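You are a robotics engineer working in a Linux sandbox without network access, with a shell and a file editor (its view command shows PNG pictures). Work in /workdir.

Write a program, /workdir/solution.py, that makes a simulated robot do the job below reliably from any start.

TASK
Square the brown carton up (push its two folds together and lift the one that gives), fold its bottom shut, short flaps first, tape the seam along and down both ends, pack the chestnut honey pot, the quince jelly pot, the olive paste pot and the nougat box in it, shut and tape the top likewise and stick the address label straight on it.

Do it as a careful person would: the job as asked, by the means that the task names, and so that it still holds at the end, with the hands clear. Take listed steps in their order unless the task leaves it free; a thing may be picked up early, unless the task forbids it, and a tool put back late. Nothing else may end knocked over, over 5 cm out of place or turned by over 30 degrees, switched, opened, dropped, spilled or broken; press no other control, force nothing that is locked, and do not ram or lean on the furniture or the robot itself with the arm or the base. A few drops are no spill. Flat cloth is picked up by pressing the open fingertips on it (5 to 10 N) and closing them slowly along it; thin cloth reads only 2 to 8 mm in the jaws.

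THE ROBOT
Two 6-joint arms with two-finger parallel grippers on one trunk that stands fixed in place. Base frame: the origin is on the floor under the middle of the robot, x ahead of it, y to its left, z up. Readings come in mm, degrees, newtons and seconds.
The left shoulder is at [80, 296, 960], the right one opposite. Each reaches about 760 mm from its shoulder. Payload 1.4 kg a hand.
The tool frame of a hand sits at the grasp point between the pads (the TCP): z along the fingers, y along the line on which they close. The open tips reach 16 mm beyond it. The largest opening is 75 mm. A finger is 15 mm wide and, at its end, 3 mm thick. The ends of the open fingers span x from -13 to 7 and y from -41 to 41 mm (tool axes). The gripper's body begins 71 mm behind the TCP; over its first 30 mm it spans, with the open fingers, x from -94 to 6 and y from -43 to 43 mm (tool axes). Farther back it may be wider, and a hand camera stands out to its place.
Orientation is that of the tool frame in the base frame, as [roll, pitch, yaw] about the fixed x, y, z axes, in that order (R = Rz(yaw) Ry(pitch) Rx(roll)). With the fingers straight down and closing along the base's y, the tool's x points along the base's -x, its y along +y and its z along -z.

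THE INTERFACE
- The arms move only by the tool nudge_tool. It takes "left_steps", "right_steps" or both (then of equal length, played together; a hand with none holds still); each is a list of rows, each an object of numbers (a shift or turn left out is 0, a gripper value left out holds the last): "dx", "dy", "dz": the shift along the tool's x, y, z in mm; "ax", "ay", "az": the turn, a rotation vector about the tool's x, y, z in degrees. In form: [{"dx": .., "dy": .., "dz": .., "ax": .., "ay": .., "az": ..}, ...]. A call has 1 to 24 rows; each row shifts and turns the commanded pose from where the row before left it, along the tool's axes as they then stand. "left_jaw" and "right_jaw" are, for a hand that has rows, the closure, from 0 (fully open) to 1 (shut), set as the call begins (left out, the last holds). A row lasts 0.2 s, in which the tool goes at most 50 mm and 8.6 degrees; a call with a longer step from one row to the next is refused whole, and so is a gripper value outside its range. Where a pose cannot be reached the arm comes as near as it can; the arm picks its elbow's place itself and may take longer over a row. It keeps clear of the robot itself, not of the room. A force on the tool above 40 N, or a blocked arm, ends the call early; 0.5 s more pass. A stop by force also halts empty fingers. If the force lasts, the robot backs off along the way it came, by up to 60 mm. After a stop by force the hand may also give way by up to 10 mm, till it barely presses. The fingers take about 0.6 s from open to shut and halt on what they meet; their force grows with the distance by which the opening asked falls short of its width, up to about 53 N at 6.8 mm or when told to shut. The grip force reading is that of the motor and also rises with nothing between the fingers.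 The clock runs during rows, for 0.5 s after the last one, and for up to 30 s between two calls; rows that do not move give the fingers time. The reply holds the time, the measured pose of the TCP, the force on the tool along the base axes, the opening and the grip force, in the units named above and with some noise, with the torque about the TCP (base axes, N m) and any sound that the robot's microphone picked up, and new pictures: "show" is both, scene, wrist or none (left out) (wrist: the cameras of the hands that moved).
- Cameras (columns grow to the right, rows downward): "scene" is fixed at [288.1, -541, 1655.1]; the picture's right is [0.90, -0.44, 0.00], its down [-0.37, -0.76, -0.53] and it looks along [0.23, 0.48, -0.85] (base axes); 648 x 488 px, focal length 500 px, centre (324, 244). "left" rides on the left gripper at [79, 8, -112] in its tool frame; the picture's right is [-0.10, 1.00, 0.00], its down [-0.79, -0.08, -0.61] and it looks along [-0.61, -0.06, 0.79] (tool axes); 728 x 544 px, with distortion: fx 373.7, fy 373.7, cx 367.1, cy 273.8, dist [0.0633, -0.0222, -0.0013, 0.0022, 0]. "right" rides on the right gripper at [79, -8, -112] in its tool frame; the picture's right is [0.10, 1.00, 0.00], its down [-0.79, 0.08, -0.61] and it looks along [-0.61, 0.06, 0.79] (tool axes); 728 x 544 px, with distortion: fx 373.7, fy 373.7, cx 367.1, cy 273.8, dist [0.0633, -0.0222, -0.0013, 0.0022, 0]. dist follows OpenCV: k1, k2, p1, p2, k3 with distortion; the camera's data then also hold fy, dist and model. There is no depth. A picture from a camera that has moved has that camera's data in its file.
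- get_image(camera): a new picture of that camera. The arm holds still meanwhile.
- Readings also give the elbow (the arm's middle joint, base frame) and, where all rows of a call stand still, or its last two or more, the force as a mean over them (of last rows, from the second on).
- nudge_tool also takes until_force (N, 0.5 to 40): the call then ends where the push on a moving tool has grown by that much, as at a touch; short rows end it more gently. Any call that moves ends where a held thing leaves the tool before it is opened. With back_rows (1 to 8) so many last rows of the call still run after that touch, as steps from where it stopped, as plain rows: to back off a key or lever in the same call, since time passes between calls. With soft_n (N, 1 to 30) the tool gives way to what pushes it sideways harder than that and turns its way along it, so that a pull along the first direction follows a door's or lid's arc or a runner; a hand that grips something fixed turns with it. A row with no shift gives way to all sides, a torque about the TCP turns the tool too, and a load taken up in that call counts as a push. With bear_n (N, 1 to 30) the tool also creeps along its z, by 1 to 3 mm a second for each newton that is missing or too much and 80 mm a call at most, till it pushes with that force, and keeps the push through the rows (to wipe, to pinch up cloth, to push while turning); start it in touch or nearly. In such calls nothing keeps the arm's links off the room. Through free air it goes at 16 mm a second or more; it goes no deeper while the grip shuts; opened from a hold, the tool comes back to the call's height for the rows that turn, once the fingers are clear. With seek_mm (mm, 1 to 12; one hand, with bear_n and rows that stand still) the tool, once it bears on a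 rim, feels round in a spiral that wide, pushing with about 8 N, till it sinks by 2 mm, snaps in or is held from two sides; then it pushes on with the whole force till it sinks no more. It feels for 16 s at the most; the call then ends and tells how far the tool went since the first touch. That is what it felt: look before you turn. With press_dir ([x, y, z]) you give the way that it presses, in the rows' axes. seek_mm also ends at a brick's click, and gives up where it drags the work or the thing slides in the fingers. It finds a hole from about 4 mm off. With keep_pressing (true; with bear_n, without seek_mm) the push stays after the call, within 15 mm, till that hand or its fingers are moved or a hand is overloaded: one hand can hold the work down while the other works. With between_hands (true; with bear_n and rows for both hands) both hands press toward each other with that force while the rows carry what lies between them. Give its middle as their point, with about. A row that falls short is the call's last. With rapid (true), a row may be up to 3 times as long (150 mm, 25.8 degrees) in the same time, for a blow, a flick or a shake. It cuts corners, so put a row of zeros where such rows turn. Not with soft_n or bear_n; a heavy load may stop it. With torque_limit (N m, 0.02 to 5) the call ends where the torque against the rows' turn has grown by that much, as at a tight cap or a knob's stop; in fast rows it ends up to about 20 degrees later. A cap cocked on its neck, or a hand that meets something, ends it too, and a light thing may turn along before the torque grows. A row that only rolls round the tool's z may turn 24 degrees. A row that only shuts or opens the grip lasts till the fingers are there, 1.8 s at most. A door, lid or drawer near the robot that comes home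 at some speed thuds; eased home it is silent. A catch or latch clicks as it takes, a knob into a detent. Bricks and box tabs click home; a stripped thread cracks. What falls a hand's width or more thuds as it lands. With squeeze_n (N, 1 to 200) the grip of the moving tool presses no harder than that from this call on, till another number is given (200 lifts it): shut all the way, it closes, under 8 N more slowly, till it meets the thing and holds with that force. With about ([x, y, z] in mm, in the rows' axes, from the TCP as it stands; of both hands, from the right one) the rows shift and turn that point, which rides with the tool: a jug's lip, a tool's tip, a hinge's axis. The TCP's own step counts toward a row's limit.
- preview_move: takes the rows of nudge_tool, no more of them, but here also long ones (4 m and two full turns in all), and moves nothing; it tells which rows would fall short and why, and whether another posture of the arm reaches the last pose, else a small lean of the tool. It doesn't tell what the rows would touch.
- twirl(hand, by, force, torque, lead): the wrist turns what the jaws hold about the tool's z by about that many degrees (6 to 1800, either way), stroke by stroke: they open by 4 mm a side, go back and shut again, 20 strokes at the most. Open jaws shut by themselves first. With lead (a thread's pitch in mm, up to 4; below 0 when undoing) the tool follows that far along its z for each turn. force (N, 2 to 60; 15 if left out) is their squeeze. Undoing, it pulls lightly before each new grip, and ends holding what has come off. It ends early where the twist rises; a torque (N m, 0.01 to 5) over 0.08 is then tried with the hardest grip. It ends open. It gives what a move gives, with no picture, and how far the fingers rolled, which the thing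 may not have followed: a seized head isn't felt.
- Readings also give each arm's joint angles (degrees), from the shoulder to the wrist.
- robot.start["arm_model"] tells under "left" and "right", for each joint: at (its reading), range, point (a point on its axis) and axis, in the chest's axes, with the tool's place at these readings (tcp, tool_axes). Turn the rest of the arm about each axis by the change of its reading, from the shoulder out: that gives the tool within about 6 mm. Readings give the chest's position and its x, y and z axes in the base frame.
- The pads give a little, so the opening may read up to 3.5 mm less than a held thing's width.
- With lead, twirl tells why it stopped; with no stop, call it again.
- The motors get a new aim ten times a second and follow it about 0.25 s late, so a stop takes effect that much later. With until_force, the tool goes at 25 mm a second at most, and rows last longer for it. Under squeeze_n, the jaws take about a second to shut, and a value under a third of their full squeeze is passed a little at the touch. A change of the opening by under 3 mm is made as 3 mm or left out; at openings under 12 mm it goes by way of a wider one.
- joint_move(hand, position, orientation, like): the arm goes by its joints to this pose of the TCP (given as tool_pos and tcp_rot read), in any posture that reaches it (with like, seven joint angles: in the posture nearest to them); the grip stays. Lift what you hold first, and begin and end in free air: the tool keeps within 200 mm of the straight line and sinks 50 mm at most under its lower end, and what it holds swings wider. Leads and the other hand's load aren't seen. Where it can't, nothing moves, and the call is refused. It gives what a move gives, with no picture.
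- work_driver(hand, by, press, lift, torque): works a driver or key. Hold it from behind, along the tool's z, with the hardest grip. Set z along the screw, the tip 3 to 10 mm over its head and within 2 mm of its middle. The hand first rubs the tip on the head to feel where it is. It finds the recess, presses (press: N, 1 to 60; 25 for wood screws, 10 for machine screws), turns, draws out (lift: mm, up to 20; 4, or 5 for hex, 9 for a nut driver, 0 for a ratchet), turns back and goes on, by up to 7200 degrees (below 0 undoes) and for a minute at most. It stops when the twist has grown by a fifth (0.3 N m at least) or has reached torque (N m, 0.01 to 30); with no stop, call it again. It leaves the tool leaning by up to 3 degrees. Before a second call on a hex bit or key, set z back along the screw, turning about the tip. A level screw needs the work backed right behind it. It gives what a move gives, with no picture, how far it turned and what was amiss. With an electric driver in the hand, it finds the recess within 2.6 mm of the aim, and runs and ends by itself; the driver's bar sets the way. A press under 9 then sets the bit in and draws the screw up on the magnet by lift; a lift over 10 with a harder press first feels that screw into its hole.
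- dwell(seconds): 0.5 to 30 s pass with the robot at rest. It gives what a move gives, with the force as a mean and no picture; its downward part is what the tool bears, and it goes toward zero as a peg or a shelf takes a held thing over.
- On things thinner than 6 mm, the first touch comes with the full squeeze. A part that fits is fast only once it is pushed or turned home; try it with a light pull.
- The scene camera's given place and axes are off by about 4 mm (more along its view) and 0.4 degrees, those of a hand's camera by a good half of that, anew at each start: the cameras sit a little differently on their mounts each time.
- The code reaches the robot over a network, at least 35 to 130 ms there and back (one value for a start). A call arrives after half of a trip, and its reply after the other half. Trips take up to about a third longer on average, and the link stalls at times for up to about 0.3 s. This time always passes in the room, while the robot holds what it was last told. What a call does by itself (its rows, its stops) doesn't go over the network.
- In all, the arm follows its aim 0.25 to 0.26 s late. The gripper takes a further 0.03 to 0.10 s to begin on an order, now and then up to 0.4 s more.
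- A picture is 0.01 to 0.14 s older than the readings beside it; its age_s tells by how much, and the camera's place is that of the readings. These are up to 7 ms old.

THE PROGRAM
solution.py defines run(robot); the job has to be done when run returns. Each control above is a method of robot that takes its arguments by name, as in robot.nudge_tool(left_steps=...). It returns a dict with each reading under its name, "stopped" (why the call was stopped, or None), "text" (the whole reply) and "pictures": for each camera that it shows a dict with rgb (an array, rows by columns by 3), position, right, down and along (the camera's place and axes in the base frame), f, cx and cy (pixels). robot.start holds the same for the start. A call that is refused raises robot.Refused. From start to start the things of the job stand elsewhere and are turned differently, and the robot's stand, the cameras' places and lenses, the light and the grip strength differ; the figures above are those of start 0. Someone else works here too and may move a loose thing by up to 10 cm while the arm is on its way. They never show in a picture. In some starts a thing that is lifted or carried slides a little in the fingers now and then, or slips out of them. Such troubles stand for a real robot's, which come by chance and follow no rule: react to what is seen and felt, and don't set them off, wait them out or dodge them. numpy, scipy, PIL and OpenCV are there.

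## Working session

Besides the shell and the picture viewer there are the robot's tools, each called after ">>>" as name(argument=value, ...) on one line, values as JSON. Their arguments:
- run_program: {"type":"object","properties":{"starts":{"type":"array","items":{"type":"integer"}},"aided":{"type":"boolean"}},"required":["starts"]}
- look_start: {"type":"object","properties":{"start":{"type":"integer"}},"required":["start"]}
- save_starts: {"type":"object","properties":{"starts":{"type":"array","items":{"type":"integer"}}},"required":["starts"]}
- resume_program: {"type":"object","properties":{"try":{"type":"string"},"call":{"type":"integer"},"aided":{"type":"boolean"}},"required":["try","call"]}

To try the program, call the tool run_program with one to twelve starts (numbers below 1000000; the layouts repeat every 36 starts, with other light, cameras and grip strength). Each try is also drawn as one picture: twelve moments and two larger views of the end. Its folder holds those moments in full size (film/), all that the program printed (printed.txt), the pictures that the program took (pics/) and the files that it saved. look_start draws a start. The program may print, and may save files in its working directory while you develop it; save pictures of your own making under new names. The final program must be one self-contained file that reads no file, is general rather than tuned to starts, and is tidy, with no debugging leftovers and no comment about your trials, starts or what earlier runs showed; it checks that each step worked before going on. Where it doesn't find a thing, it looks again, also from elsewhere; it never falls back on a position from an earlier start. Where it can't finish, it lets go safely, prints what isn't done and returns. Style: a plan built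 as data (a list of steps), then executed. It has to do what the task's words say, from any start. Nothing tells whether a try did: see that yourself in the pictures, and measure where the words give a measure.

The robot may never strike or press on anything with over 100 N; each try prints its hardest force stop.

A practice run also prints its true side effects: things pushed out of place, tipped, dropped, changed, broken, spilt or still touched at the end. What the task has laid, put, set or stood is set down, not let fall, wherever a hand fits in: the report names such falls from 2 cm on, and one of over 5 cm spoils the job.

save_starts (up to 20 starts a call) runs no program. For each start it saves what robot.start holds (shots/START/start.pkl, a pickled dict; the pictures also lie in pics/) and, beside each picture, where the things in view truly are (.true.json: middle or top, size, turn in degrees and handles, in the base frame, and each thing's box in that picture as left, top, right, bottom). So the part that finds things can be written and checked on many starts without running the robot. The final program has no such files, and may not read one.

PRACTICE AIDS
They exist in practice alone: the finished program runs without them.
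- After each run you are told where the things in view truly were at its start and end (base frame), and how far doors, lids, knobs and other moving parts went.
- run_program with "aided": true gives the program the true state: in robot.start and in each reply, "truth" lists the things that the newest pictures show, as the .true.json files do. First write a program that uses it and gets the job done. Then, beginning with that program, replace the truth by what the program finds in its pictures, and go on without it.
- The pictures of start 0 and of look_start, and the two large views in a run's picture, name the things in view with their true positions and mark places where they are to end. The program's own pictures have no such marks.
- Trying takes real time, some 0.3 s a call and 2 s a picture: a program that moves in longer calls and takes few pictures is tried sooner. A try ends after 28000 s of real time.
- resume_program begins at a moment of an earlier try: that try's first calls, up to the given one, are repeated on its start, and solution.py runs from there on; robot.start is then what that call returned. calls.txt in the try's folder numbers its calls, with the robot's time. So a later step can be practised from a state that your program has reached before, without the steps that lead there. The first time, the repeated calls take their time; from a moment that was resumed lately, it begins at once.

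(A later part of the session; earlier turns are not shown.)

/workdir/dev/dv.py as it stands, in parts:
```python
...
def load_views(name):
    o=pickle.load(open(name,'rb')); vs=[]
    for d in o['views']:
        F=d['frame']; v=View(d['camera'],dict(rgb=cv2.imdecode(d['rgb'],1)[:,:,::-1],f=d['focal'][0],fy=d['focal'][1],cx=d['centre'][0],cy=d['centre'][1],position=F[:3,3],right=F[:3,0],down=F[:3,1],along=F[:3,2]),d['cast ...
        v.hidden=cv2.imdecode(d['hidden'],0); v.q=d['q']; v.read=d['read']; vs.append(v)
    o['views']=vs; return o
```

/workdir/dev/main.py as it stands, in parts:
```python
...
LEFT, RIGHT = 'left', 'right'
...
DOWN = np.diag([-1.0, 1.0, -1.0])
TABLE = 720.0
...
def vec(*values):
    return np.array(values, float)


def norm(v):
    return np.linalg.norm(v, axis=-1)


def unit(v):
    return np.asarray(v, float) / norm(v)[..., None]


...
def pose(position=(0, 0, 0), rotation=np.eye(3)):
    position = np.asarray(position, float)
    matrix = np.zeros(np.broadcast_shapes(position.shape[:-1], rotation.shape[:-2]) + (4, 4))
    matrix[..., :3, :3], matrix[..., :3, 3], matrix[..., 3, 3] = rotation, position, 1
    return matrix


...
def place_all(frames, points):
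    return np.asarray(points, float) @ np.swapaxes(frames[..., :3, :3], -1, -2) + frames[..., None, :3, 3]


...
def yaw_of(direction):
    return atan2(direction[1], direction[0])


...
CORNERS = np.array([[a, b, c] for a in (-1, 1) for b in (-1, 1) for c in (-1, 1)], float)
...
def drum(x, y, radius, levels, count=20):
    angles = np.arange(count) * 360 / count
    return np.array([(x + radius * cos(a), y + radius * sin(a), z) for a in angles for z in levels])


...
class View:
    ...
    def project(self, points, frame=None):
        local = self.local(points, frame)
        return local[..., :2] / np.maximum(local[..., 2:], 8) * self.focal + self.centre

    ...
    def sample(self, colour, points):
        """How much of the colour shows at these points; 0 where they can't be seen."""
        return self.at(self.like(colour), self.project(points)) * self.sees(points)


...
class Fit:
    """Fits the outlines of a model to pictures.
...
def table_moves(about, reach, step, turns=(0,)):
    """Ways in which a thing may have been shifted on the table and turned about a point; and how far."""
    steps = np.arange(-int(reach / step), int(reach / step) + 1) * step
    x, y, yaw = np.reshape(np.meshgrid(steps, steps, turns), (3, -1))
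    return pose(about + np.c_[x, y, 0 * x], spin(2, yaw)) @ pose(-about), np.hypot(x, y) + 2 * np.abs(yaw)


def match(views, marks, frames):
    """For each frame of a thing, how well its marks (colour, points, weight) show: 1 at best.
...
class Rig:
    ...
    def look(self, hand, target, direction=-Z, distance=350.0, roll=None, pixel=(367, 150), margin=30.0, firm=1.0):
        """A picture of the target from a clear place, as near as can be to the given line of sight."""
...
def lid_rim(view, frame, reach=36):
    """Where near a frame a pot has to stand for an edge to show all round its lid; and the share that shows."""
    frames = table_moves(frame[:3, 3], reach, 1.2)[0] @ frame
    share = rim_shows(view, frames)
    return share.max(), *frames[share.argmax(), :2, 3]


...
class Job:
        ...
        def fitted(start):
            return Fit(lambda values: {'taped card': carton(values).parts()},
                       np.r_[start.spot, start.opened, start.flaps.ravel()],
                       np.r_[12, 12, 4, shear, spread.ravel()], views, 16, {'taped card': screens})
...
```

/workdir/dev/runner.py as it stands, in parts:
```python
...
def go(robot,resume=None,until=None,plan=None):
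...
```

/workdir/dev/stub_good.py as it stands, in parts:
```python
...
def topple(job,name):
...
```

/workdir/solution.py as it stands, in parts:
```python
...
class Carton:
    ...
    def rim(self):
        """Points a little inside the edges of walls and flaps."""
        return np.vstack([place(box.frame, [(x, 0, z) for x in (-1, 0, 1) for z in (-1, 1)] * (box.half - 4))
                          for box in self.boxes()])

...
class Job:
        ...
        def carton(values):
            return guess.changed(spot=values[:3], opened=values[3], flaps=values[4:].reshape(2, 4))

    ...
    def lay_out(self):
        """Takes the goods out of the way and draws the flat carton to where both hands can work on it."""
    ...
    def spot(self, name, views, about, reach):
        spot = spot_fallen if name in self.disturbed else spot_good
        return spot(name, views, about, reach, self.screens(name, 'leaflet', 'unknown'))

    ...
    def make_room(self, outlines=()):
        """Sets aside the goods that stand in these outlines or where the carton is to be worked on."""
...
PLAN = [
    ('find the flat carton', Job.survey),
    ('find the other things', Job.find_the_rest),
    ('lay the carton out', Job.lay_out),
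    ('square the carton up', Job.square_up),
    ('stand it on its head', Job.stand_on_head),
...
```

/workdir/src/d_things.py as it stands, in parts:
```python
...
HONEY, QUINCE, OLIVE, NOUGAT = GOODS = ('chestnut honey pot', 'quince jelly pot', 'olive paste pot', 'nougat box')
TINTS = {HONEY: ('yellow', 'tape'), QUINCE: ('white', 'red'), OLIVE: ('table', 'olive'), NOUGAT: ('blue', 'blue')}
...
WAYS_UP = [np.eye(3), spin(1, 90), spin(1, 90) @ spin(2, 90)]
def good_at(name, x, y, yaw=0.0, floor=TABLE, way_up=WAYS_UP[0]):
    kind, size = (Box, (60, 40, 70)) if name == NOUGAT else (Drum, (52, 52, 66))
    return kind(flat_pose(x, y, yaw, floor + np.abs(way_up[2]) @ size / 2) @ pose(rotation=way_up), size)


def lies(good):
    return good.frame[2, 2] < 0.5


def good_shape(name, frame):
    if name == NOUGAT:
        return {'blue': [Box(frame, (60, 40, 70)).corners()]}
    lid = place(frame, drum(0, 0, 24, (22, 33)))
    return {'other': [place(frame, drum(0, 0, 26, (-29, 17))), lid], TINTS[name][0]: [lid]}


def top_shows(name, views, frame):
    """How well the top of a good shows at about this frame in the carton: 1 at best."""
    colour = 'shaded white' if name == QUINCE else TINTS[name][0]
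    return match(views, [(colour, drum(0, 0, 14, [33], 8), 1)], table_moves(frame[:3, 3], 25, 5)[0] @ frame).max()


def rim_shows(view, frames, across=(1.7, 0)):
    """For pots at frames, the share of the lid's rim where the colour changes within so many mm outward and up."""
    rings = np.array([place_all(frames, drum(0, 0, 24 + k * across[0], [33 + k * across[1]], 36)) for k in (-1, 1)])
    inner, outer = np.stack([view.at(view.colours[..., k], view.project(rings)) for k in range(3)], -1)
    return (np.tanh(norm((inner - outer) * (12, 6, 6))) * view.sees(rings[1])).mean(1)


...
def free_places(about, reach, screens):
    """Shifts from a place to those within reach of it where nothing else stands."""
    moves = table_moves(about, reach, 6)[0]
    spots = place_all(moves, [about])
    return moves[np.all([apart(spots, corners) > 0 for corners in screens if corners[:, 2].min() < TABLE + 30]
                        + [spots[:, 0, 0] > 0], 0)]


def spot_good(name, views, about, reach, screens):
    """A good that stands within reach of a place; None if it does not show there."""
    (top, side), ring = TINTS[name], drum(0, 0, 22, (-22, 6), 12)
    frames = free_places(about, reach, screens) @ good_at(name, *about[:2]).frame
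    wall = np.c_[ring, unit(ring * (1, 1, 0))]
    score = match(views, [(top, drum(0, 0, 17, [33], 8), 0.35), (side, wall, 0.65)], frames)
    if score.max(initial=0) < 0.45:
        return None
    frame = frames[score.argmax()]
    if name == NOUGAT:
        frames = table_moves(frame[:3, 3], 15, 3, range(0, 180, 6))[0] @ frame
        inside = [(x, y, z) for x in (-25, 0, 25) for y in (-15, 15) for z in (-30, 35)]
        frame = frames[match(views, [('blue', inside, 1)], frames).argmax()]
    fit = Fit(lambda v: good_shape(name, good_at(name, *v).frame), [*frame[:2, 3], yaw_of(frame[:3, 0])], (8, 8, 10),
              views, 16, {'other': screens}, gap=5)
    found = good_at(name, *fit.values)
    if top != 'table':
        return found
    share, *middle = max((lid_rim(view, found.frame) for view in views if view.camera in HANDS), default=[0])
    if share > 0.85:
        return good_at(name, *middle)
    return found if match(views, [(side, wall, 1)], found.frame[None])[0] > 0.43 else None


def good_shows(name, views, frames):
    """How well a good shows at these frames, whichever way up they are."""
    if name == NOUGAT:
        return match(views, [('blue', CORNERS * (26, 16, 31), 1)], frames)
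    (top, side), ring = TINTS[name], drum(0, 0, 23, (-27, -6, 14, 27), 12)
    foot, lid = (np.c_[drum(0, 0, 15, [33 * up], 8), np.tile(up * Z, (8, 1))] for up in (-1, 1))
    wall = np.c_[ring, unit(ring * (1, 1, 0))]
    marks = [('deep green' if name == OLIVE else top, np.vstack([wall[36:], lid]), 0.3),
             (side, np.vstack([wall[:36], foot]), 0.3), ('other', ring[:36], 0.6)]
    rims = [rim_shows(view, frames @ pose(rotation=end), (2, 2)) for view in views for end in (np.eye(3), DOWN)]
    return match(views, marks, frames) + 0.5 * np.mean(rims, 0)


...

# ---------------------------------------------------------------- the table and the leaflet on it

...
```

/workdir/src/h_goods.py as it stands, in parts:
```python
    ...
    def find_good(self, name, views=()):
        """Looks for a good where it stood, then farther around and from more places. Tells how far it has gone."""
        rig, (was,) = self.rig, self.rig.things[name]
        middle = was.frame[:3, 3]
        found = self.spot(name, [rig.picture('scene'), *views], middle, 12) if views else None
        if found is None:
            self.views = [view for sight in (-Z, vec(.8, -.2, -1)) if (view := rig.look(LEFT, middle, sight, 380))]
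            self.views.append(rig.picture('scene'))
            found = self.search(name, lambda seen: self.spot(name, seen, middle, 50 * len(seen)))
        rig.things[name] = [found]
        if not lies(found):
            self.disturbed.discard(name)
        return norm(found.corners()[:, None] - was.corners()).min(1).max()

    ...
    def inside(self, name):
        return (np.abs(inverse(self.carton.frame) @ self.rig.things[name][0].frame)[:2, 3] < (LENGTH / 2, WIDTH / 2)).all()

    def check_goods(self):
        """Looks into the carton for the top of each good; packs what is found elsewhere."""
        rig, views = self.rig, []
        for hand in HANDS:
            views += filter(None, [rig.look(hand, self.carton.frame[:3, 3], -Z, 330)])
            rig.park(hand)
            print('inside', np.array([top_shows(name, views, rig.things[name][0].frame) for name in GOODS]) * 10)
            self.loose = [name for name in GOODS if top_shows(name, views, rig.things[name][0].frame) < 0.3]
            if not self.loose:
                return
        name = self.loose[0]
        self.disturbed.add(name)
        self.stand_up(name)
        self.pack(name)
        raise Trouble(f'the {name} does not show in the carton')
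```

View /workdir/v/m.png

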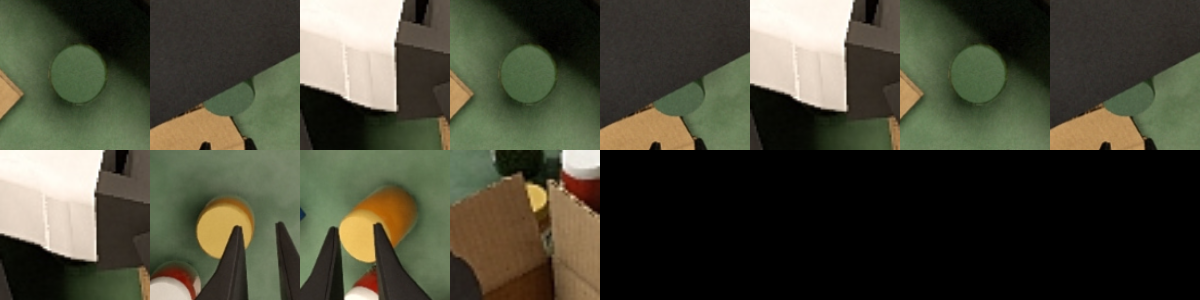

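```bash
cd /workdir && python - <<'E'
p='src/d_things.py'; s=open(p).read()
def sub(a,b):
    global s
    assert s.count(a)==1,a
    s=s.replace(a,b)
a=s.index('def good_shows('); b=s.index('# ---------------------------------------------------------------- the table and the leaflet')
s=s[:a]+'''def own_tints(name):
    """The colours of a good's top and side that tell it from the table."""
    return ('deep green', 'olive') if name == OLIVE else TINTS[name]


def good_shows(name, views, frames):
    """How well a good shows at these frames, whichever way up they are."""
    if name == NOUGAT:
        return match(views, [('blue', CORNERS * (26, 16, 31), 1)], frames)
    (top, side), ring = own_tints(name), drum(0, 0, 23, (-27, -6, 14, 27), 12)
    foot, lid = (np.c_[drum(0, 0, 15, [33 * up], 8), np.tile(up * Z, (8, 1))] for up in (-1, 1))
    wall = np.c_[ring, unit(ring * (1, 1, 0))]
    marks = [(top, np.vstack([wall[36:], lid]), 0.3), (side, np.vstack([wall[:36], foot]), 0.3), ('other', ring[:36], 0.6)]
    rims = [rim_shows(view, frames @ pose(rotation=end), (2, 2)) for view in views for end in (np.eye(3), DOWN)]
    return match(views, marks, frames) + 0.5 * np.mean(rims, 0)


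def fit_good(name, views, middle, way_up, screens):
    """How well a good fits near a place, that way up, by outline and colours: about 2 at best. Also the good so fitted."""
    frame = good_at(name, *middle[:2], way_up=way_up).frame
    for grid in ((32, 4, range(0, 360, 12)), (5, 1, range(-12, 13, 3))):
        frames = table_moves(frame[:3, 3], *grid)[0] @ frame
        score = good_shows(name, views, frames)
        frame = frames[score.argmax()]
    fit = Fit(lambda v: good_shape(name, good_at(name, *v, way_up=way_up).frame),
              [*frame[:2, 3], yaw_of(frame[:3, :3] @ way_up[0])], (4, 4, 5), views, 10, {'other': screens}, gap=5)
    print('   way', fit.values, round(fit.quality + score.max(), 2))
    return fit.quality + score.max(), good_at(name, *fit.values, way_up=way_up)


def spot_fallen(name, views, about, reach, screens):
    """A good that stands or lies within reach of a place; None if it does not show there."""
    spots = place_all(free_places(about, reach, screens), [vec(*about[:2], TABLE)])
    score = sum(view.sample(colour, spots + drum(0, 0, 14, heights, 6)).mean(1)
                for view in views for colour, heights in zip(own_tints(name), ((45, 66), (15, 40))))
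    for _ in range(4):
        if score.max(initial=0) < 0.4:
            break
        middle = spots[score.argmax(), 0]
        score[norm(spots[:, 0] - middle) < 50] = 0
        fits = [fit_good(name, views, middle, way_up, screens) for way_up in WAYS_UP[:3 if name == NOUGAT else 2]]
        quality, good = max(fits, key=lambda one: one[0])
        if quality > (1.5 if name != OLIVE else 1.22 if lies(good) else 0.9):
            good = good if lies(good) else spot_good(name, views, good.frame[:3, 3], 12, screens)
            if good:
                return good
    return None


'''+s[b:]
open(p,'w').write(s)
p='src/h_goods.py'; s=open(p).read()
sub('''            self.views = [view for sight in (-Z, vec(.8, -.2, -1)) if (view := rig.look(LEFT, middle, sight, 380))]
''','''            sights = [-Z, vec(.8, -.2, -1)] + [vec(-.2, -.8, -1)] * (name in self.disturbed)
            self.views = [view for sight in sights if (view := rig.look(LEFT, middle, sight, 380))]
''')
sub('''            self.loose = [name for name in GOODS if top_shows(name, views, rig.things[name][0].frame) < 0.3]
''','''            self.loose = [name for name in GOODS
                          if not self.inside(name) or top_shows(name, views, rig.things[name][0].frame) < 0.3]
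''')
open(p,'w').write(s)
E
python dev/build.py; cd dev; (R=12[12] OPENBLAS_NUM_THREADS=1 python t28.py ' ' > /tmp/a.txt &  R=129 OPENBLAS_NUM_THREADS=1 python t28.py; wait); cat /tmp/a.txt
```

```text
start415/sf_3 oli 3 150 0 None  0.85  0.86  1.09  1.09  0.83  0.83  0.74  0.88 9.0
start415/sf_4 oli 4 200 0 None  1.15  1.09  0.81  0.96  1.12  1.09  0.95  0.88 11.2
start415/sf_5 oli 5 250 0 None  1.11  1.04  0.83  0.77  0.99  0.78  0.93  1.05 14.5
start415/sf_419 che 3 150 0 (0, array([-1., -0.]), '')  1.21  1.36  1.92  1.37 4.7
start332/sf_81 che 3 150 90 (90, array([-4.,  6.]), 2)  1.24  1.84 2.2
start332/sf_90 che 3 150 90 (90, array([-4.,  5.]), 1)  1.23  1.83 2.1
start332/sf_99 che 3 150 90 (90, array([-5.,  5.]), 1)  1.25  1.83 2.1
start336/sf_133 che 3 150 90 (90, array([-3., -6.]), 0)  1.27  2.01 2.1
start336/sf_139 che 2 100 90 (90, array([-0., -4.]), -1)  1.41  1.84 1.4
start336/sf_159 che 3 150 0 (0, array([-0., -5.]), '')  2.31  1.29 2.1
start336/sf_184 qui 3 150 0 (0, array([-1., -7.]), '')  2.24  1.3 2.3
start336/sf_186 qui 4 200 0 (0, array([-1., -8.]), '')  2.26  1.27 2.9
start336/sf_209 qui 3 150 0 (0, array([-1., -5.]), '')  2.24  1.31 2.1
start336/sf_217 qui 3 150 0 (0, array([ 0., -8.]), '')  1.75  1.08 2.0
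start336/sf_266 oli 3 150 0 (0, array([-0., -5.]), '')  1.08  0.92 2.2
start336/sf_312 nou 3 150 90 (90, array([ 1., -5.]), 4)  1.65  1.8  0.66 0.1
start336/sf_320 nou 3 150 90 (90, array([ 2., -6.]), 4)  1.68  1.84  0.73 0.1
start336/sf_340 nou 3 150 0 (0, array([-0., -5.]), '')  1.66  0.79  1.25 0.1
start350/sf_101 che 3 150 90 (90, array([-4., -5.]), 1)  1.43  2.04 2.1
start350/sf_124 che 3 150 0 (0, array([-3., -3.]), '')  2.37  1.49 2.2
start350/sf_147 qui 3 150 90 (90, array([-4., -2.]), 0)  1.38  2.01 2.1
start350/sf_171 qui 3 150 0 (0, array([-3., -3.]), '')  2.32  1.25 2.2
start350/sf_194 oli 3 150 90 None  1.27  1.21  1.27  1.21  1.23  1.04  1.28  1.21 8.6
start350/sf_205 oli 3 150 90 (90, array([ -27., -105.]), 58)  1.2  1.25 2.2
start350/sf_220 oli 3 150 90 (90, array([ -28., -106.]), 60)  1.28  1.24  1.23  1.06  1.21  1.24 6.6
start350/sf_237 oli 3 150 90 (90, array([ -23., -120.]), -112)  1.17  1.28 2.2
start350/sf_252 oli 3 150 90 (90, array([ -29., -102.]), 67)  1.27  1.27  1.21  1.17  1.26  1.27 6.5
start332/sf_90 che 3 150 0 (0, array([-4.,  6.]), '')  2.04  1.17 2.3
start332/sf_114 qui 3 150 0 (0, array([-5.,  5.]), '')  2.23  1.09 2.3
start332/sf_136 oli 3 150 0 (0, array([-7.,  4.]), '')  1.1  0.77 2.4
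start332/sf_160 nou 3 150 0 (0, array([-4.,  7.]), '')  1.79  1.39  0.79 0.1
start350/sf_100 che 3 150 0 (0, array([-3., -3.]), '')  2.36  1.53 2.3
start350/sf_124 qui 3 150 90 (90, array([-7., -3.]), -180)  1.54  2.06 2.4
start350/sf_226 oli 3 150 90 (90, array([-6., -4.]), 176)  1.19  1.45 2.3
start350/sf_265 nou 3 150 0 (0, array([ 13., -48.]), '')  1.89  1.42  0.99 0.1
```

```bash
cd /workdir && python - <<'E'
p='src/d_things.py'; s=open(p).read()
def sub(a,b):
    global s
    assert s.count(a)==1,a
    s=s.replace(a,b)
a=s.index('def own_tints('); b=s.index('def good_shows(')
s=s[:a]+s[b:]
sub("(top, side), ring = own_tints(name),","(top, side), ring = TINTS[name],")
sub('''    marks = [(top, np.vstack([wall[36:], lid]), 0.3), (side, np.vstack([wall[:36], foot]), 0.3), ('other', ring[:36], 0.6)]
''','''    marks = [('deep green' if name == OLIVE else top, np.vstack([wall[36:], lid]), 0.3),
             (side, np.vstack([wall[:36], foot]), 0.3), ('other', ring[:36], 0.6)]
''')
a=s.index('def spot_fallen('); b=s.index('# ---------------------------------------------------------------- the table and the leaflet')
s=s[:a]+'''def spot_fallen(name, views, about, reach, screens):
    """A good that stands or lies within reach of a place; None if it does not show there."""
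    def coloured(places):
        return sum(view.sample(TINTS[name][1], places * (1, 1, 0) + core).mean(-1) for view in views)
    spots, core = place_all(free_places(about, reach, screens), [about]), drum(0, 0, 12, (TABLE + 15, TABLE + 35), 6)
    score, middles = coloured(spots), []
    while len(middles) < 3 and score.max(initial=0) > 0.4:
        middles.append(spots[score.argmax(), 0])
        score[norm(spots[:, 0] - middles[-1]) < 50] = 0
    for middle in middles + [about]:
        fits = [fit_good(name, views, middle, way_up, screens) for way_up in WAYS_UP[:3 if name == NOUGAT else 2]]
        quality, good = max(fits, key=lambda one: one[0])
        if lies(good) and quality > (1.25 if name == OLIVE else 1.55) and coloured(good.frame[:3, 3]) > 0.3:
            return good
        quality, good = fits[0]
        if (name == OLIVE or quality > 1.55) and (good := spot_good(name, views, good.frame[:3, 3], 12, screens)):
            return good
    return None


'''+s[b:]
open(p,'w').write(s)
E
python dev/build.py; cd dev; (R=12[12] OPENBLAS_NUM_THREADS=1 python t28.py 'olive' > /tmp/a.txt &  R=129 OPENBLAS_NUM_THREADS=1 python t28.py; wait); cat /tmp/a.txt
```

```text
start415/sf_3 oli 3 150 0 None  0.91  0.81  0.77  0.76  0.82  0.83  0.91  0.83 7.9
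start415/sf_4 oli 4 200 0 None  0.9  0.73  0.89  0.8  0.79  0.77  0.86  0.77 10.6
start415/sf_5 oli 5 250 0 None  1.07  1.06  0.84  0.84  0.78  0.78  0.99  0.78 13.2
start415/sf_419 che 3 150 0 (0, array([-1., -0.]), '')  1.21  1.42  1.05  0.98  1.93  1.42 6.4
start336/sf_266 oli 3 150 0 (0, array([-0., -5.]), '')  1.08  0.93 2.1
start350/sf_194 oli 3 150 90 (90, array([-3., -3.]), -180)  1.12  1.39 2.1
start350/sf_205 oli 3 150 90 (90, array([-4., -3.]), -178)  1.2  1.4 2.1
start350/sf_220 oli 3 150 90 (90, array([-4., -2.]), 177)  1.17  1.37 2.1
start350/sf_237 oli 3 150 90 (90, array([-4., -3.]), -178)  1.21  1.38 2.1
start350/sf_252 oli 3 150 90 (90, array([-5., -2.]), 175)  1.16  1.39 2.0
start332/sf_136 oli 3 150 0 (0, array([-7.,  4.]), '')  1.1  0.77 2.3
start350/sf_226 oli 3 150 90 (90, array([-6., -4.]), 176)  1.19  1.45 2.1
```

```bash
cd /workdir/dev && cat > t30.py <<'E'
from dv import *
o=load_views('/workdir/runs/129_start415/sf_5.pkl'); name,about,reach,screens=o['a']; vs=o['views']
for v in vs: print(v.camera,np.array(lid_rim(v,good_at(name,*about[:2]).frame))*(100,1,1))
for k in (3,5):
    g=spot_good(name,vs[:k],about,12,screens); print(g and g.frame[:3,3])
    g=spot_good(name,vs[:k],about,150,screens); print(g and g.frame[:3,3])
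print(fit_good(name,vs[:3],about,WAYS_UP[0],screens))
T=[]
for v in vs:
    im=v.rgb.copy(); im[v.hidden>0]//=3; im[v.hidden>0,0]+=70; cv2.circle(im,tuple(v.project(vec(238,-10,786)).astype(int)),4,(255,0,255),-1); T.append(cv2.resize(im,(400,300)))
cv2.imwrite('/workdir/v/m.png',np.hstack([T[0],T[1],T[4]])[:,:,::-1])
E
python t30.py
```

```text
left [ 95.8 233.2  -8.4]
left [ 20.3 264.4   7.2]
scene [ 52.1 228.4 -42. ]
left [  0. 196. -42.]
left [ 96.1 232.   -8.4]
None
None
None
None
   way [233.2  -8.6 -36. ] 0.91
(np.float64(0.9134125626535049), <main.Drum object at 0x7fdbdb66e330>)
```

View /workdir/v/m.png

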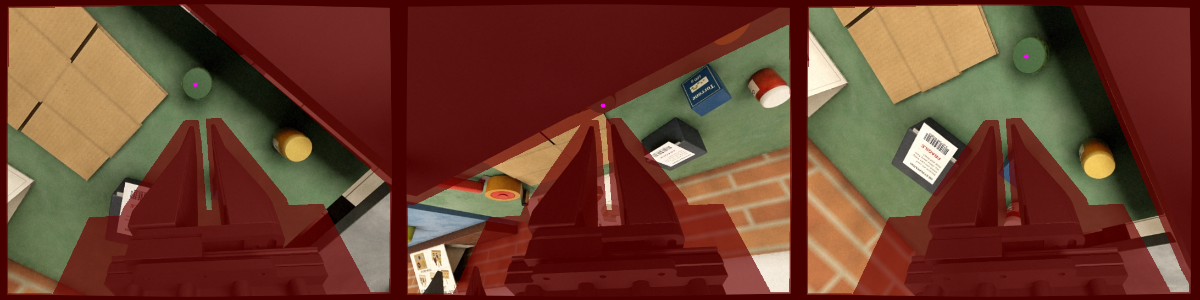

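```bash
cd /workdir && python - <<'E'
p='src/d_things.py'; s=open(p).read()
def sub(a,b):
    global s
    assert s.count(a)==1,a
    s=s.replace(a,b)
sub("    if score.max(initial=0) < 0.45:\n","    if score.max(initial=0) < (0.3 if name == OLIVE else 0.45):\n")
sub("    if top != 'table':\n","    if name != OLIVE:\n")
sub("    if share > 0.85:\n","    if share > 0.85 and len(free_places(vec(*middle, 0), 0, screens)):\n")
open(p,'w').write(s)
E
python dev/build.py; cd dev; (R=12[12] OPENBLAS_NUM_THREADS=1 python t28.py ' ' > /tmp/a.txt &  R=129 OPENBLAS_NUM_THREADS=1 python t28.py; OPENBLAS_NUM_THREADS=1 python sim.py 19 | tail -1; wait); cut -c1-75 /tmp/a.txt; cat ../src/h_goods.py | sed -n 108,170p
```

```text
start415/sf_3 oli 3 150 0 None  0.91  0.81  0.77  0.76  0.82  0.83  0.91  0.83 8.7
start415/sf_4 oli 4 200 0 None  0.9  0.73  0.89  0.8  0.79  0.77  0.86  0.77 11.4
start415/sf_5 oli 5 250 0 (0, array([-6.,  0.]), '')  1.07  1.06  0.84  0.84  0.78  0.78  0.99  0.78 14.5
start415/sf_419 che 3 150 0 (0, array([-1., -0.]), '')  1.21  1.42  1.05  0.98  1.93  1.42 6.2
19 ok [723c 5049r 98p 45s aside0 b[ 400 -145] p[360 -80]]
start332/sf_81 che 3 150 90 (90, array([-4.,  6.]), 2)  1.24  1.84 2.1
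start332/sf_90 che 3 150 90 (90, array([-4.,  5.]), 1)  1.23  1.83 2.1
start332/sf_99 che 3 150 90 (90, array([-5.,  5.]), 1)  1.25  1.83 2.1
start336/sf_133 che 3 150 90 (90, array([-3., -6.]), 0)  1.27  2.01 2.1
start336/sf_139 che 2 100 90 (90, array([-0., -4.]), -1)  1.41  1.84 1.3
start336/sf_159 che 3 150 0 (0, array([-0., -5.]), '')  2.31  1.29 2.1
start336/sf_184 qui 3 150 0 (0, array([-1., -7.]), '')  2.24  1.3 2.1
start336/sf_186 qui 4 200 0 (0, array([-1., -8.]), '')  2.26  1.27 2.9
start336/sf_209 qui 3 150 0 (0, array([-1., -5.]), '')  2.24  1.31 2.3
start336/sf_217 qui 3 150 0 (0, array([ 0., -8.]), '')  1.75  1.08 2.2
start336/sf_266 oli 3 150 0 (0, array([-0., -5.]), '')  1.08  0.93 2.3
start336/sf_312 nou 3 150 90 (90, array([ 1., -5.]), 4)  1.65  1.8  0.66 0.
start336/sf_320 nou 3 150 90 (90, array([ 2., -6.]), 4)  1.68  1.84  0.72 0
start336/sf_340 nou 3 150 0 (0, array([-0., -5.]), '')  1.66  0.79  1.25 0.
start350/sf_101 che 3 150 90 (90, array([-4., -5.]), 1)  1.43  2.04 2.2
start350/sf_124 che 3 150 0 (0, array([-3., -3.]), '')  2.37  1.49 2.2
start350/sf_147 qui 3 150 90 (90, array([-4., -2.]), 0)  1.44  2.01 2.2
start350/sf_171 qui 3 150 0 (0, array([-3., -3.]), '')  2.32  1.25 2.2
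start350/sf_194 oli 3 150 90 (90, array([-3., -3.]), -180)  1.12  1.39 2.1
start350/sf_205 oli 3 150 90 (90, array([-4., -3.]), -178)  1.2  1.4 2.1
start350/sf_220 oli 3 150 90 (90, array([-4., -2.]), 177)  1.17  1.37 2.2
start350/sf_237 oli 3 150 90 (90, array([-4., -3.]), -178)  1.21  1.38 2.2
start350/sf_252 oli 3 150 90 (90, array([-5., -2.]), 175)  1.16  1.39 2.1
start332/sf_90 che 3 150 0 (0, array([-4.,  6.]), '')  2.01  1.17 2.1
start332/sf_114 qui 3 150 0 (0, array([-5.,  4.]), '')  2.23  1.09 2.1
start332/sf_136 oli 3 150 0 (0, array([-7.,  4.]), '')  1.1  0.77 2.2
start332/sf_160 nou 3 150 0 (0, array([-4.,  7.]), '')  1.79  1.39  0.79 0.
start350/sf_100 che 3 150 0 (0, array([-3., -3.]), '')  2.35  1.53 2.0
start350/sf_124 qui 3 150 90 (90, array([-7., -3.]), -180)  1.54  2.06 2.0
start350/sf_226 oli 3 150 90 (90, array([-6., -4.]), 176)  1.19  1.45 2.0
start350/sf_265 nou 3 150 0 (0, array([ 13., -48.]), '')  1.89  1.42  0.82 
                return way, *rest
        raise Trouble(f'the {name} does not stay where it is seen')

    def carry(self, name, targets, cost, descent):
        """Takes a good and stands it at one of the targets, coming down through the given offsets."""
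        rig, (way, grip, width, target) = self.rig, self.reach_for(name, targets, cost, descent)
        (body,) = rig.things[name]
        self.disturbed.add(name)
        if abs(self.grasp(LEFT, way[0], way[1], width + 20, 10 if name == NOUGAT else 25) - width + 2) > 4:
            raise Trouble(f'the {name} is not in the fingers')
        rig[LEFT].carry(name, type(body)(inverse(grip), 2 * body.half).balls(16))
        rig.move({LEFT: way[0]}, step=12)
        rig.travel(LEFT, way[2], step=28, twist=7, margin=18)
        rig.guide(LEFT, 0 * Z)
        for frame in way[2:]:
            off = rig.glide({LEFT: frame}, step=12)
        print('off', off[LEFT], rig[LEFT].force)
        rig[LEFT].carry()
        rig.things[name] = [type(body)(target, 2 * body.half)]
        rig.grip(LEFT, width + 9, hold=4)
        rig.glide({LEFT: way[-3:1:-1]}, step=16)
        if not lies(body):
            self.disturbed.remove(name)

    def pack(self, name):
        random, carton, count = self.rig.random, self.carton, 4000
        if self.troubled and not self.inside(name):
            self.stand_up(name)
        along = carton.outward(self.sides()[0])
        across, (u, v) = np.cross(along, Z), SLOTS[name]
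        spot, slide = carton.frame[:3, 3] + u * along + v * across, along * 16 * (name != NOUGAT)
        yaws = yaw_of(-along) + random.uniform(-1, 1, count) * (6 if name == NOUGAT else 16)
        targets = good_at(name, *spot[:2], 0, TABLE + 6).frame @ pose(rotation=spin(2, yaws))
        descent = [(25 - u) * along - v * across + 195 * Z, slide + 100 * Z, slide + 50 * Z, slide + 6 * Z, 0 * Z]
        try:
            if not self.inside(name):
                self.carry(name, targets, 0, descent)
        except NoRoom:
            first_possible(self.set_aside, self.loose)
            self.carry(name, targets, 0, descent)
        self.loose.remove(name)

    def inside(self, name):
        return (np.abs(inverse(self.carton.frame) @ self.rig.things[name][0].frame)[:2, 3] < (LENGTH / 2, WIDTH / 2)).all()

    def check_goods(self):
        """Looks into the carton for the top of each good; packs what is found elsewhere."""
        rig, views = self.rig, []
        for hand in HANDS:
            views += filter(None, [rig.look(hand, self.carton.frame[:3, 3], -Z, 330)])
            rig.park(hand)
            print('inside', np.array([top_shows(name, views, rig.things[name][0].frame) for name in GOODS]) * 10)
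            self.loose = [name for name in GOODS
                          if not self.inside(name) or top_shows(name, views, rig.things[name][0].frame) < 0.3]
            if not self.loose:
                return
        name = self.loose[0]
        self.disturbed.add(name)
        self.stand_up(name)
        self.pack(name)
        raise Trouble(f'the {name} does not show in the carton')
```

```bash
cd /workdir && sed -i 's/(0.3 if name == OLIVE else 0.45)/(0.1 if name == OLIVE else 0.45)/' src/d_things.py && python dev/build.py && python dev/final.py dev/solution_124.py && sed -i 's/^def run(robot): go(robot,plan=.*$//' dev/stub_good.py && cp dev/stub_good.py solution.py && cat >> solution.py <<'E'
def run(robot): go(robot,plan=PLAN[:2]+[('me',lambda j:J.__setitem__(0,j))]+[('lay',lambda j:j.lay_out() if j.carton.spot[1]<-100 else j.make_room([j.carton.rim()]))]+[('practice '+n,lambda j,n:j.carton.spot[1]>-100 and topple(j,n),n) for n in GOODS[2:3]])
E
```

```text
unused attr lift
2849 lines; longest 130 ; over 130: 0
```

>>> run_program(starts=[415,350], aided=true)

```text
start 415: the program ran to its end; ended at 308 s after 176 calls; force stops 0; side effects: none; picture: runs/125_start415/film.png
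truly, at the start (base frame, mm): brown carton middle [398.0, -171.0, 722.0], turned -100.0 degrees; chestnut honey pot middle [221.0, 195.0, 753.0], turned 87.0 degrees; brown carton inside top [354.0, -164.0, 803.0], turned -100.0 degrees; quince jelly pot middle [351.0, 69.0, 753.0], turned 10.0 degrees; olive paste pot middle [232.0, -6.0, 753.0], turned 137.0 degrees; nougat box middle [356.0, 156.0, 755.0], turned -70.0 degrees; address label middle [489.0, 40.0, 795.0], turned -69.0 degrees; brown carton left bottom flap middle [317.0, -127.0, 728.0], turned to 0.0 degrees (shut 90.0, open 0.0); brown carton front bottom flap middle [308.0, -156.0, 722.0], turned to 0.0 degrees (shut 90.0, open 0.0); brown carton left wall middle [403.0, -142.0, 728.0], turned to 2.0 degrees (shut 90.0, open 0.0); brown carton back bottom flap middle [281.0, -314.0, 731.0], turned to 0.0 degrees (shut 90.0, open 0.0); brown carton back wall middle [371.0, -329.0, 731.0], turned to 178.0 degrees (shut 90.0, open 0.0); brown carton right bottom flap middle [280.0, -344.0, 725.0], turned to -0.0 degrees (shut 90.0, open 0.0); brown carton left top flap middle [489.0, -156.0, 728.0], turned to 0.0 degrees (shut 90.0, open 0.0); brown carton front top flap middle [488.0, -187.0, 722.0], turned to 0.0 degrees (shut 90.0, open 0.0); brown carton right wall middle [366.0, -359.0, 725.0], turned to 2.0 degrees (shut 90.0, open 0.0)
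truly, at the end (base frame, mm): brown carton middle [464.0, -177.0, 722.0], turned -106.0 degrees; chestnut honey pot middle [221.0, 195.0, 753.0], turned 87.0 degrees; brown carton inside top [421.0, -165.0, 803.0], turned -106.0 degrees; quince jelly pot middle [422.0, 116.0, 753.0], turned 9.0 degrees; olive paste pot middle [431.0, 332.0, 753.0], turned 180.0 degrees; nougat box middle [356.0, 156.0, 755.0], turned -70.0 degrees; address label middle [489.0, 40.0, 795.0], turned -69.0 degrees; brown carton right wall middle [412.0, -360.0, 725.0], turned to 2.0 degrees (shut 90.0, open 0.0); brown carton back wall middle [420.0, -331.0, 731.0], turned to 178.0 degrees (shut 90.0, open 0.0); brown carton right bottom flap middle [328.0, -336.0, 725.0], turned to -0.0 degrees (shut 90.0, open 0.0); brown carton back bottom flap middle [332.0, -306.0, 731.0], turned to 0.0 degrees (shut 90.0, open 0.0); red tape gun middle [379.0, -525.0, 749.0], turned 17.0 degrees; brown carton right top flap middle [496.0, -384.0, 725.0], turned to -0.0 degrees (shut 90.0, open 0.0); brown carton back top flap middle [508.0, -356.0, 731.0], turned to 0.0 degrees (shut 90.0, open 0.0); brown carton left bottom flap middle [389.0, -124.0, 728.0], turned to 0.0 degrees (shut 90.0, open 0.0); brown carton left wall middle [473.0, -148.0, 728.0], turned to 2.0 degrees (shut 90.0, open 0.0)
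truly, parts that move: brown carton left bottom flap turns from 90 (shut) to 0 (open) degrees: 0 at the start, 0 to 0 on the way, 0 at the end; brown carton front bottom flap turns from 90 (shut) to 0 (open) degrees: 0 at the start, 0 to 0 on the way, 0 at the end; brown carton left wall turns from 90 (shut) to 0 (open) degrees: 2 at the start, 2 to 2 on the way, 2 at the end; brown carton back bottom flap turns from 90 (shut) to 0 (open) degrees: 0 at the start, 0 to 0 on the way, 0 at the end; brown carton back wall turns from 90 (shut) to 0 (open) degrees: 178 at the start, 178 to 178 on the way, 178 at the end; brown carton right bottom flap turns from 90 (shut) to 0 (open) degrees: -0 at the start, -0 to -0 on the way, -0 at the end; brown carton left top flap turns from 90 (shut) to 0 (open) degrees: 0 at the start, 0 to 0 on the way, 0 at the end; brown carton front top flap turns from 90 (shut) to 0 (open) degrees: 0 at the start, 0 to 0 on the way, 0 at the end
done 286s cpu31

start 350: the program ran to its end; ended at 244 s after 135 calls; force stops 0; side effects: none; picture: runs/125_start350/film.png
truly, at the start (base frame, mm): brown carton middle [487.0, -54.0, 722.0], turned -75.0 degrees; chestnut honey pot middle [416.0, 160.0, 753.0], turned 26.0 degrees; brown carton inside top [444.0, -66.0, 803.0], turned -75.0 degrees; quince jelly pot middle [367.0, 299.0, 753.0], turned 137.0 degrees; olive paste pot middle [546.0, 293.0, 753.0], turned -21.0 degrees; nougat box middle [523.0, 172.0, 755.0], turned 145.0 degrees; address label middle [641.0, 181.0, 795.0], turned -104.0 degrees; brown carton left bottom flap middle [394.0, -49.0, 728.0], turned to 0.0 degrees (shut 90.0, open 0.0); brown carton front bottom flap middle [399.0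, -79.0, 722.0], turned to 0.0 degrees (shut 90.0, open 0.0); brown carton left wall middle [479.0, -25.0, 728.0], turned to 2.0 degrees (shut 90.0, open 0.0); label feeder middle [666.0, 175.0, 757.0], turned -104.0 degrees; brown carton back bottom flap middle [441.0, -233.0, 731.0], turned to 0.0 degrees (shut 90.0, open 0.0); brown carton left top flap middle [563.0, -2.0, 728.0], turned to 0.0 degrees (shut 90.0, open 0.0); brown carton right bottom flap middle [453.0, -261.0, 725.0], turned to -0.0 degrees (shut 90.0, open 0.0); brown carton front top flap middle [575.0, -30.0, 722.0], turned to 0.0 degrees (shut 90.0, open 0.0); brown carton back wall middle [529.0, -208.0, 731.0], turned to 178.0 degrees (shut 90.0, open 0.0)
truly, at the end (base frame, mm): brown carton middle [487.0, -54.0, 722.0], turned -75.0 degrees; chestnut honey pot middle [411.0, 434.0, 753.0], turned 79.0 degrees; brown carton inside top [444.0, -66.0, 803.0], turned -75.0 degrees; quince jelly pot middle [367.0, 299.0, 753.0], turned 137.0 degrees; olive paste pot middle [481.0, 290.0, 753.0], turned -178.0 degrees; nougat box middle [522.0, 424.0, 755.0], turned -168.0 degrees; address label middle [641.0, 181.0, 795.0], turned -104.0 degrees; label feeder middle [666.0, 175.0, 757.0], turned -104.0 degrees; brown carton left top flap middle [563.0, -2.0, 728.0], turned to 0.0 degrees (shut 90.0, open 0.0); brown carton left wall middle [479.0, -25.0, 728.0], turned to 2.0 degrees (shut 90.0, open 0.0); brown carton front top flap middle [575.0, -30.0, 722.0], turned to 0.0 degrees (shut 90.0, open 0.0); brown carton left bottom flap middle [394.0, -49.0, 728.0], turned to 0.0 degrees (shut 90.0, open 0.0); brown carton back bottom flap middle [441.0, -233.0, 731.0], turned to 0.0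 degrees (shut 90.0, open 0.0); brown carton right bottom flap middle [453.0, -261.0, 725.0], turned to -0.0 degrees (shut 90.0, open 0.0); brown carton front bottom flap middle [399.0, -79.0, 722.0], turned to 0.0 degrees (shut 90.0, open 0.0); red tape gun middle [542.0, -487.0, 749.0], turned 14.0 degrees
truly, parts that move: brown carton left bottom flap turns from 90 (shut) to 0 (open) degrees: 0 at the start, 0 to 0 on the way, 0 at the end; brown carton front bottom flap turns from 90 (shut) to 0 (open) degrees: 0 at the start, 0 to 0 on the way, 0 at the end; brown carton left wall turns from 90 (shut) to 0 (open) degrees: 2 at the start, 2 to 2 on the way, 2 at the end; brown carton back bottom flap turns from 90 (shut) to 0 (open) degrees: 0 at the start, 0 to 0 on the way, 0 at the end; brown carton left top flap turns from 90 (shut) to 0 (open) degrees: 0 at the start, 0 to 0 on the way, 0 at the end; brown carton right bottom flap turns from 90 (shut) to 0 (open) degrees: -0 at the start, -0 to -0 on the way, -0 at the end; brown carton front top flap turns from 90 (shut) to 0 (open) degrees: 0 at the start, 0 to 0 on the way, 0 at the end; brown carton back wall turns from 90 (shut) to 0 (open) degrees: 178 at the start, 178 to 178 on the way, 178 at the end
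done 221s cpu17
```

```bash
cd /workdir && cp dev/solution_124.py solution.py; for s in 415 350; do echo == $s; grep -E "true|aside|RETRY|>>|Stopped|gone|grasp|slide" runs/124_start$s/log.txt | cut -c1-150 | head -50; done
```

```text
== 415
== 350grep: runs/124_start415/log.txt: No such file or directory
grep: runs/124_start350/log.txt: No such file or directory
```

```bash
cd /workdir && for s in 415 350; do echo == $s; grep -E "true|aside|RETRY|>>|Stopped|gone|grasp|slide" runs/125_start$s/log.txt | cut -c1-150 | head -50; done; cmp solution.py dev/solution_124.py; cat dev/verify.py; python dev/verify.py 123
```

```text
== 415
>> 0 find the flat carton 0s
>> 1 find the other things 65s
>> 2 me 98s
>> 3 lay 98s
slide [ 398.6 -167.6   -9.2] [ 460.1 -168.5  -11.8] 295
gone 5
   grasp [-0.7  0.2 -0.2 -0.1  0.4  0.3] 0.0
RETRY the quince jelly pot is not in the fingers
slide [ 398.6 -167.6   -9.2] [ 449.  -168.   -12.4] 294
   true 81 quinc 4 200 [422.0, 116.0, 753.0] 9.0 0 mine (array([420., 118., 753.]), 0)
gone 2
RETRY an arm has fallen short
slide [ 398.6 -167.6   -9.2] [ 456.9 -162.7  -12. ] 293
   true 104 olive 4 200 [232.0, -6.0, 753.0] 137.0 0 mine (array([207., -88., 753.]), 0)
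RETRY the olive paste pot is not to be seen
slide [ 398.6 -167.6   -9.2] [ 459.6 -172.2  -15.6] 290
gone 88
gone 1
   grasp [ 0.   0.3  0.7  0.  -0.4  0.3] 51.5
aside olive paste pot [423.2 335.6]
>> 4 practice olive paste pot 285s
== 350
>> 0 find the flat carton 0s
>> 1 find the other things 66s
>> 2 me 95s
>> 3 lay 96s
gone 1
   grasp [-0.3  1.7  1.5 -0.1 -0.2  0.6] 51.3
aside chestnut honey pot [408.1 429. ]
>> 4 practice olive paste pot 121s
gone 2
   grasp [-0.4  1.4 -0.6  0.4 -0.1 -0.3] 51.2
RETRY practice drop
   true 102 olive 4 200 [532.0, 234.0, 746.0] -29.0 90 mine (array([528., 231., 746.]), -118)
gone 4
   grasp [-0.8 -0.3 -0.5  0.1  0.3 -0.5] 39.3
aside nougat box [517.9 419.6]
gone 0
   grasp [-0.7 -1.2 -1.7 -0.4  0.4 -0.2] 51.2
aside olive paste pot [474.7 281. ]
import sys,glob,os,cv2,numpy as np
rows=[]
for d in sorted(sum([glob.glob(f'/workdir/runs/{a}*') for a in sys.argv[1:]],[])):
    P=sorted((int(os.path.basename(f).split('_')[0]),f.split('_')[-1][0],f) for f in glob.glob(d+'/pics/*.png'))
    g=[i for i in range(1,len(P)) if P[i][0]-P[i-1][0]>52 and P[i-1][1]=='r']
    def ends(i):
        j=next(k for k in range(i+2,len(P)) if P[k][1]=='l' and P[k-1][1]!='s')
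        while P[j+1][1]=='l': j+=1
        k=j+1
        while k+1<len(P) and P[k+1][1]=='r': k+=1
        return [j,k]
    try:
        b,t=ends(g[0]),ends(g[-1])
        ins=[i for i in range(b[1]+1,g[-1]) if P[i][1]=='l' and P[i][0]-P[i-1][0]>10 and P[i+1][0]-P[i][0]>2][-1]
        lab=next(i for i in range(t[1]+1,len(P)) if P[i][1]=='r' and P[i][0]-P[i-1][0]>25)
        idx=b+[ins]+t+[lab]
    except Exception as e: print(d,'?',repr(e)); idx=list(range(len(P)-6,len(P)))
    ims=[cv2.resize(cv2.imread(P[i][2])[0:330,147:587],(252,189),interpolation=cv2.INTER_AREA) for i in idx]
    cv2.putText(ims[0],d.split('start')[1],(4,22),0,.8,(0,255,255),2); rows.append(np.hstack(ims)); print(d[14:],len(g),[P[i][0] for i in idx])
cv2.imwrite('/workdir/v/m.png',np.vstack(rows))
/workdir/runs/123_start415 ? IndexError('list index out of range')
123_start415 0 [125, 147, 149, 150, 156, 157]
123_start419 2 [470, 473, 722, 1071, 1074, 1116]
123_start420 2 [475, 478, 649, 877, 880, 944]
123_start425 2 [470, 473, 623, 847, 850, 914]
123_start433 3 [661, 666, 970, 1192, 1195, 1257]
123_start441 2 [596, 599, 746, 973, 976, 1090]
```

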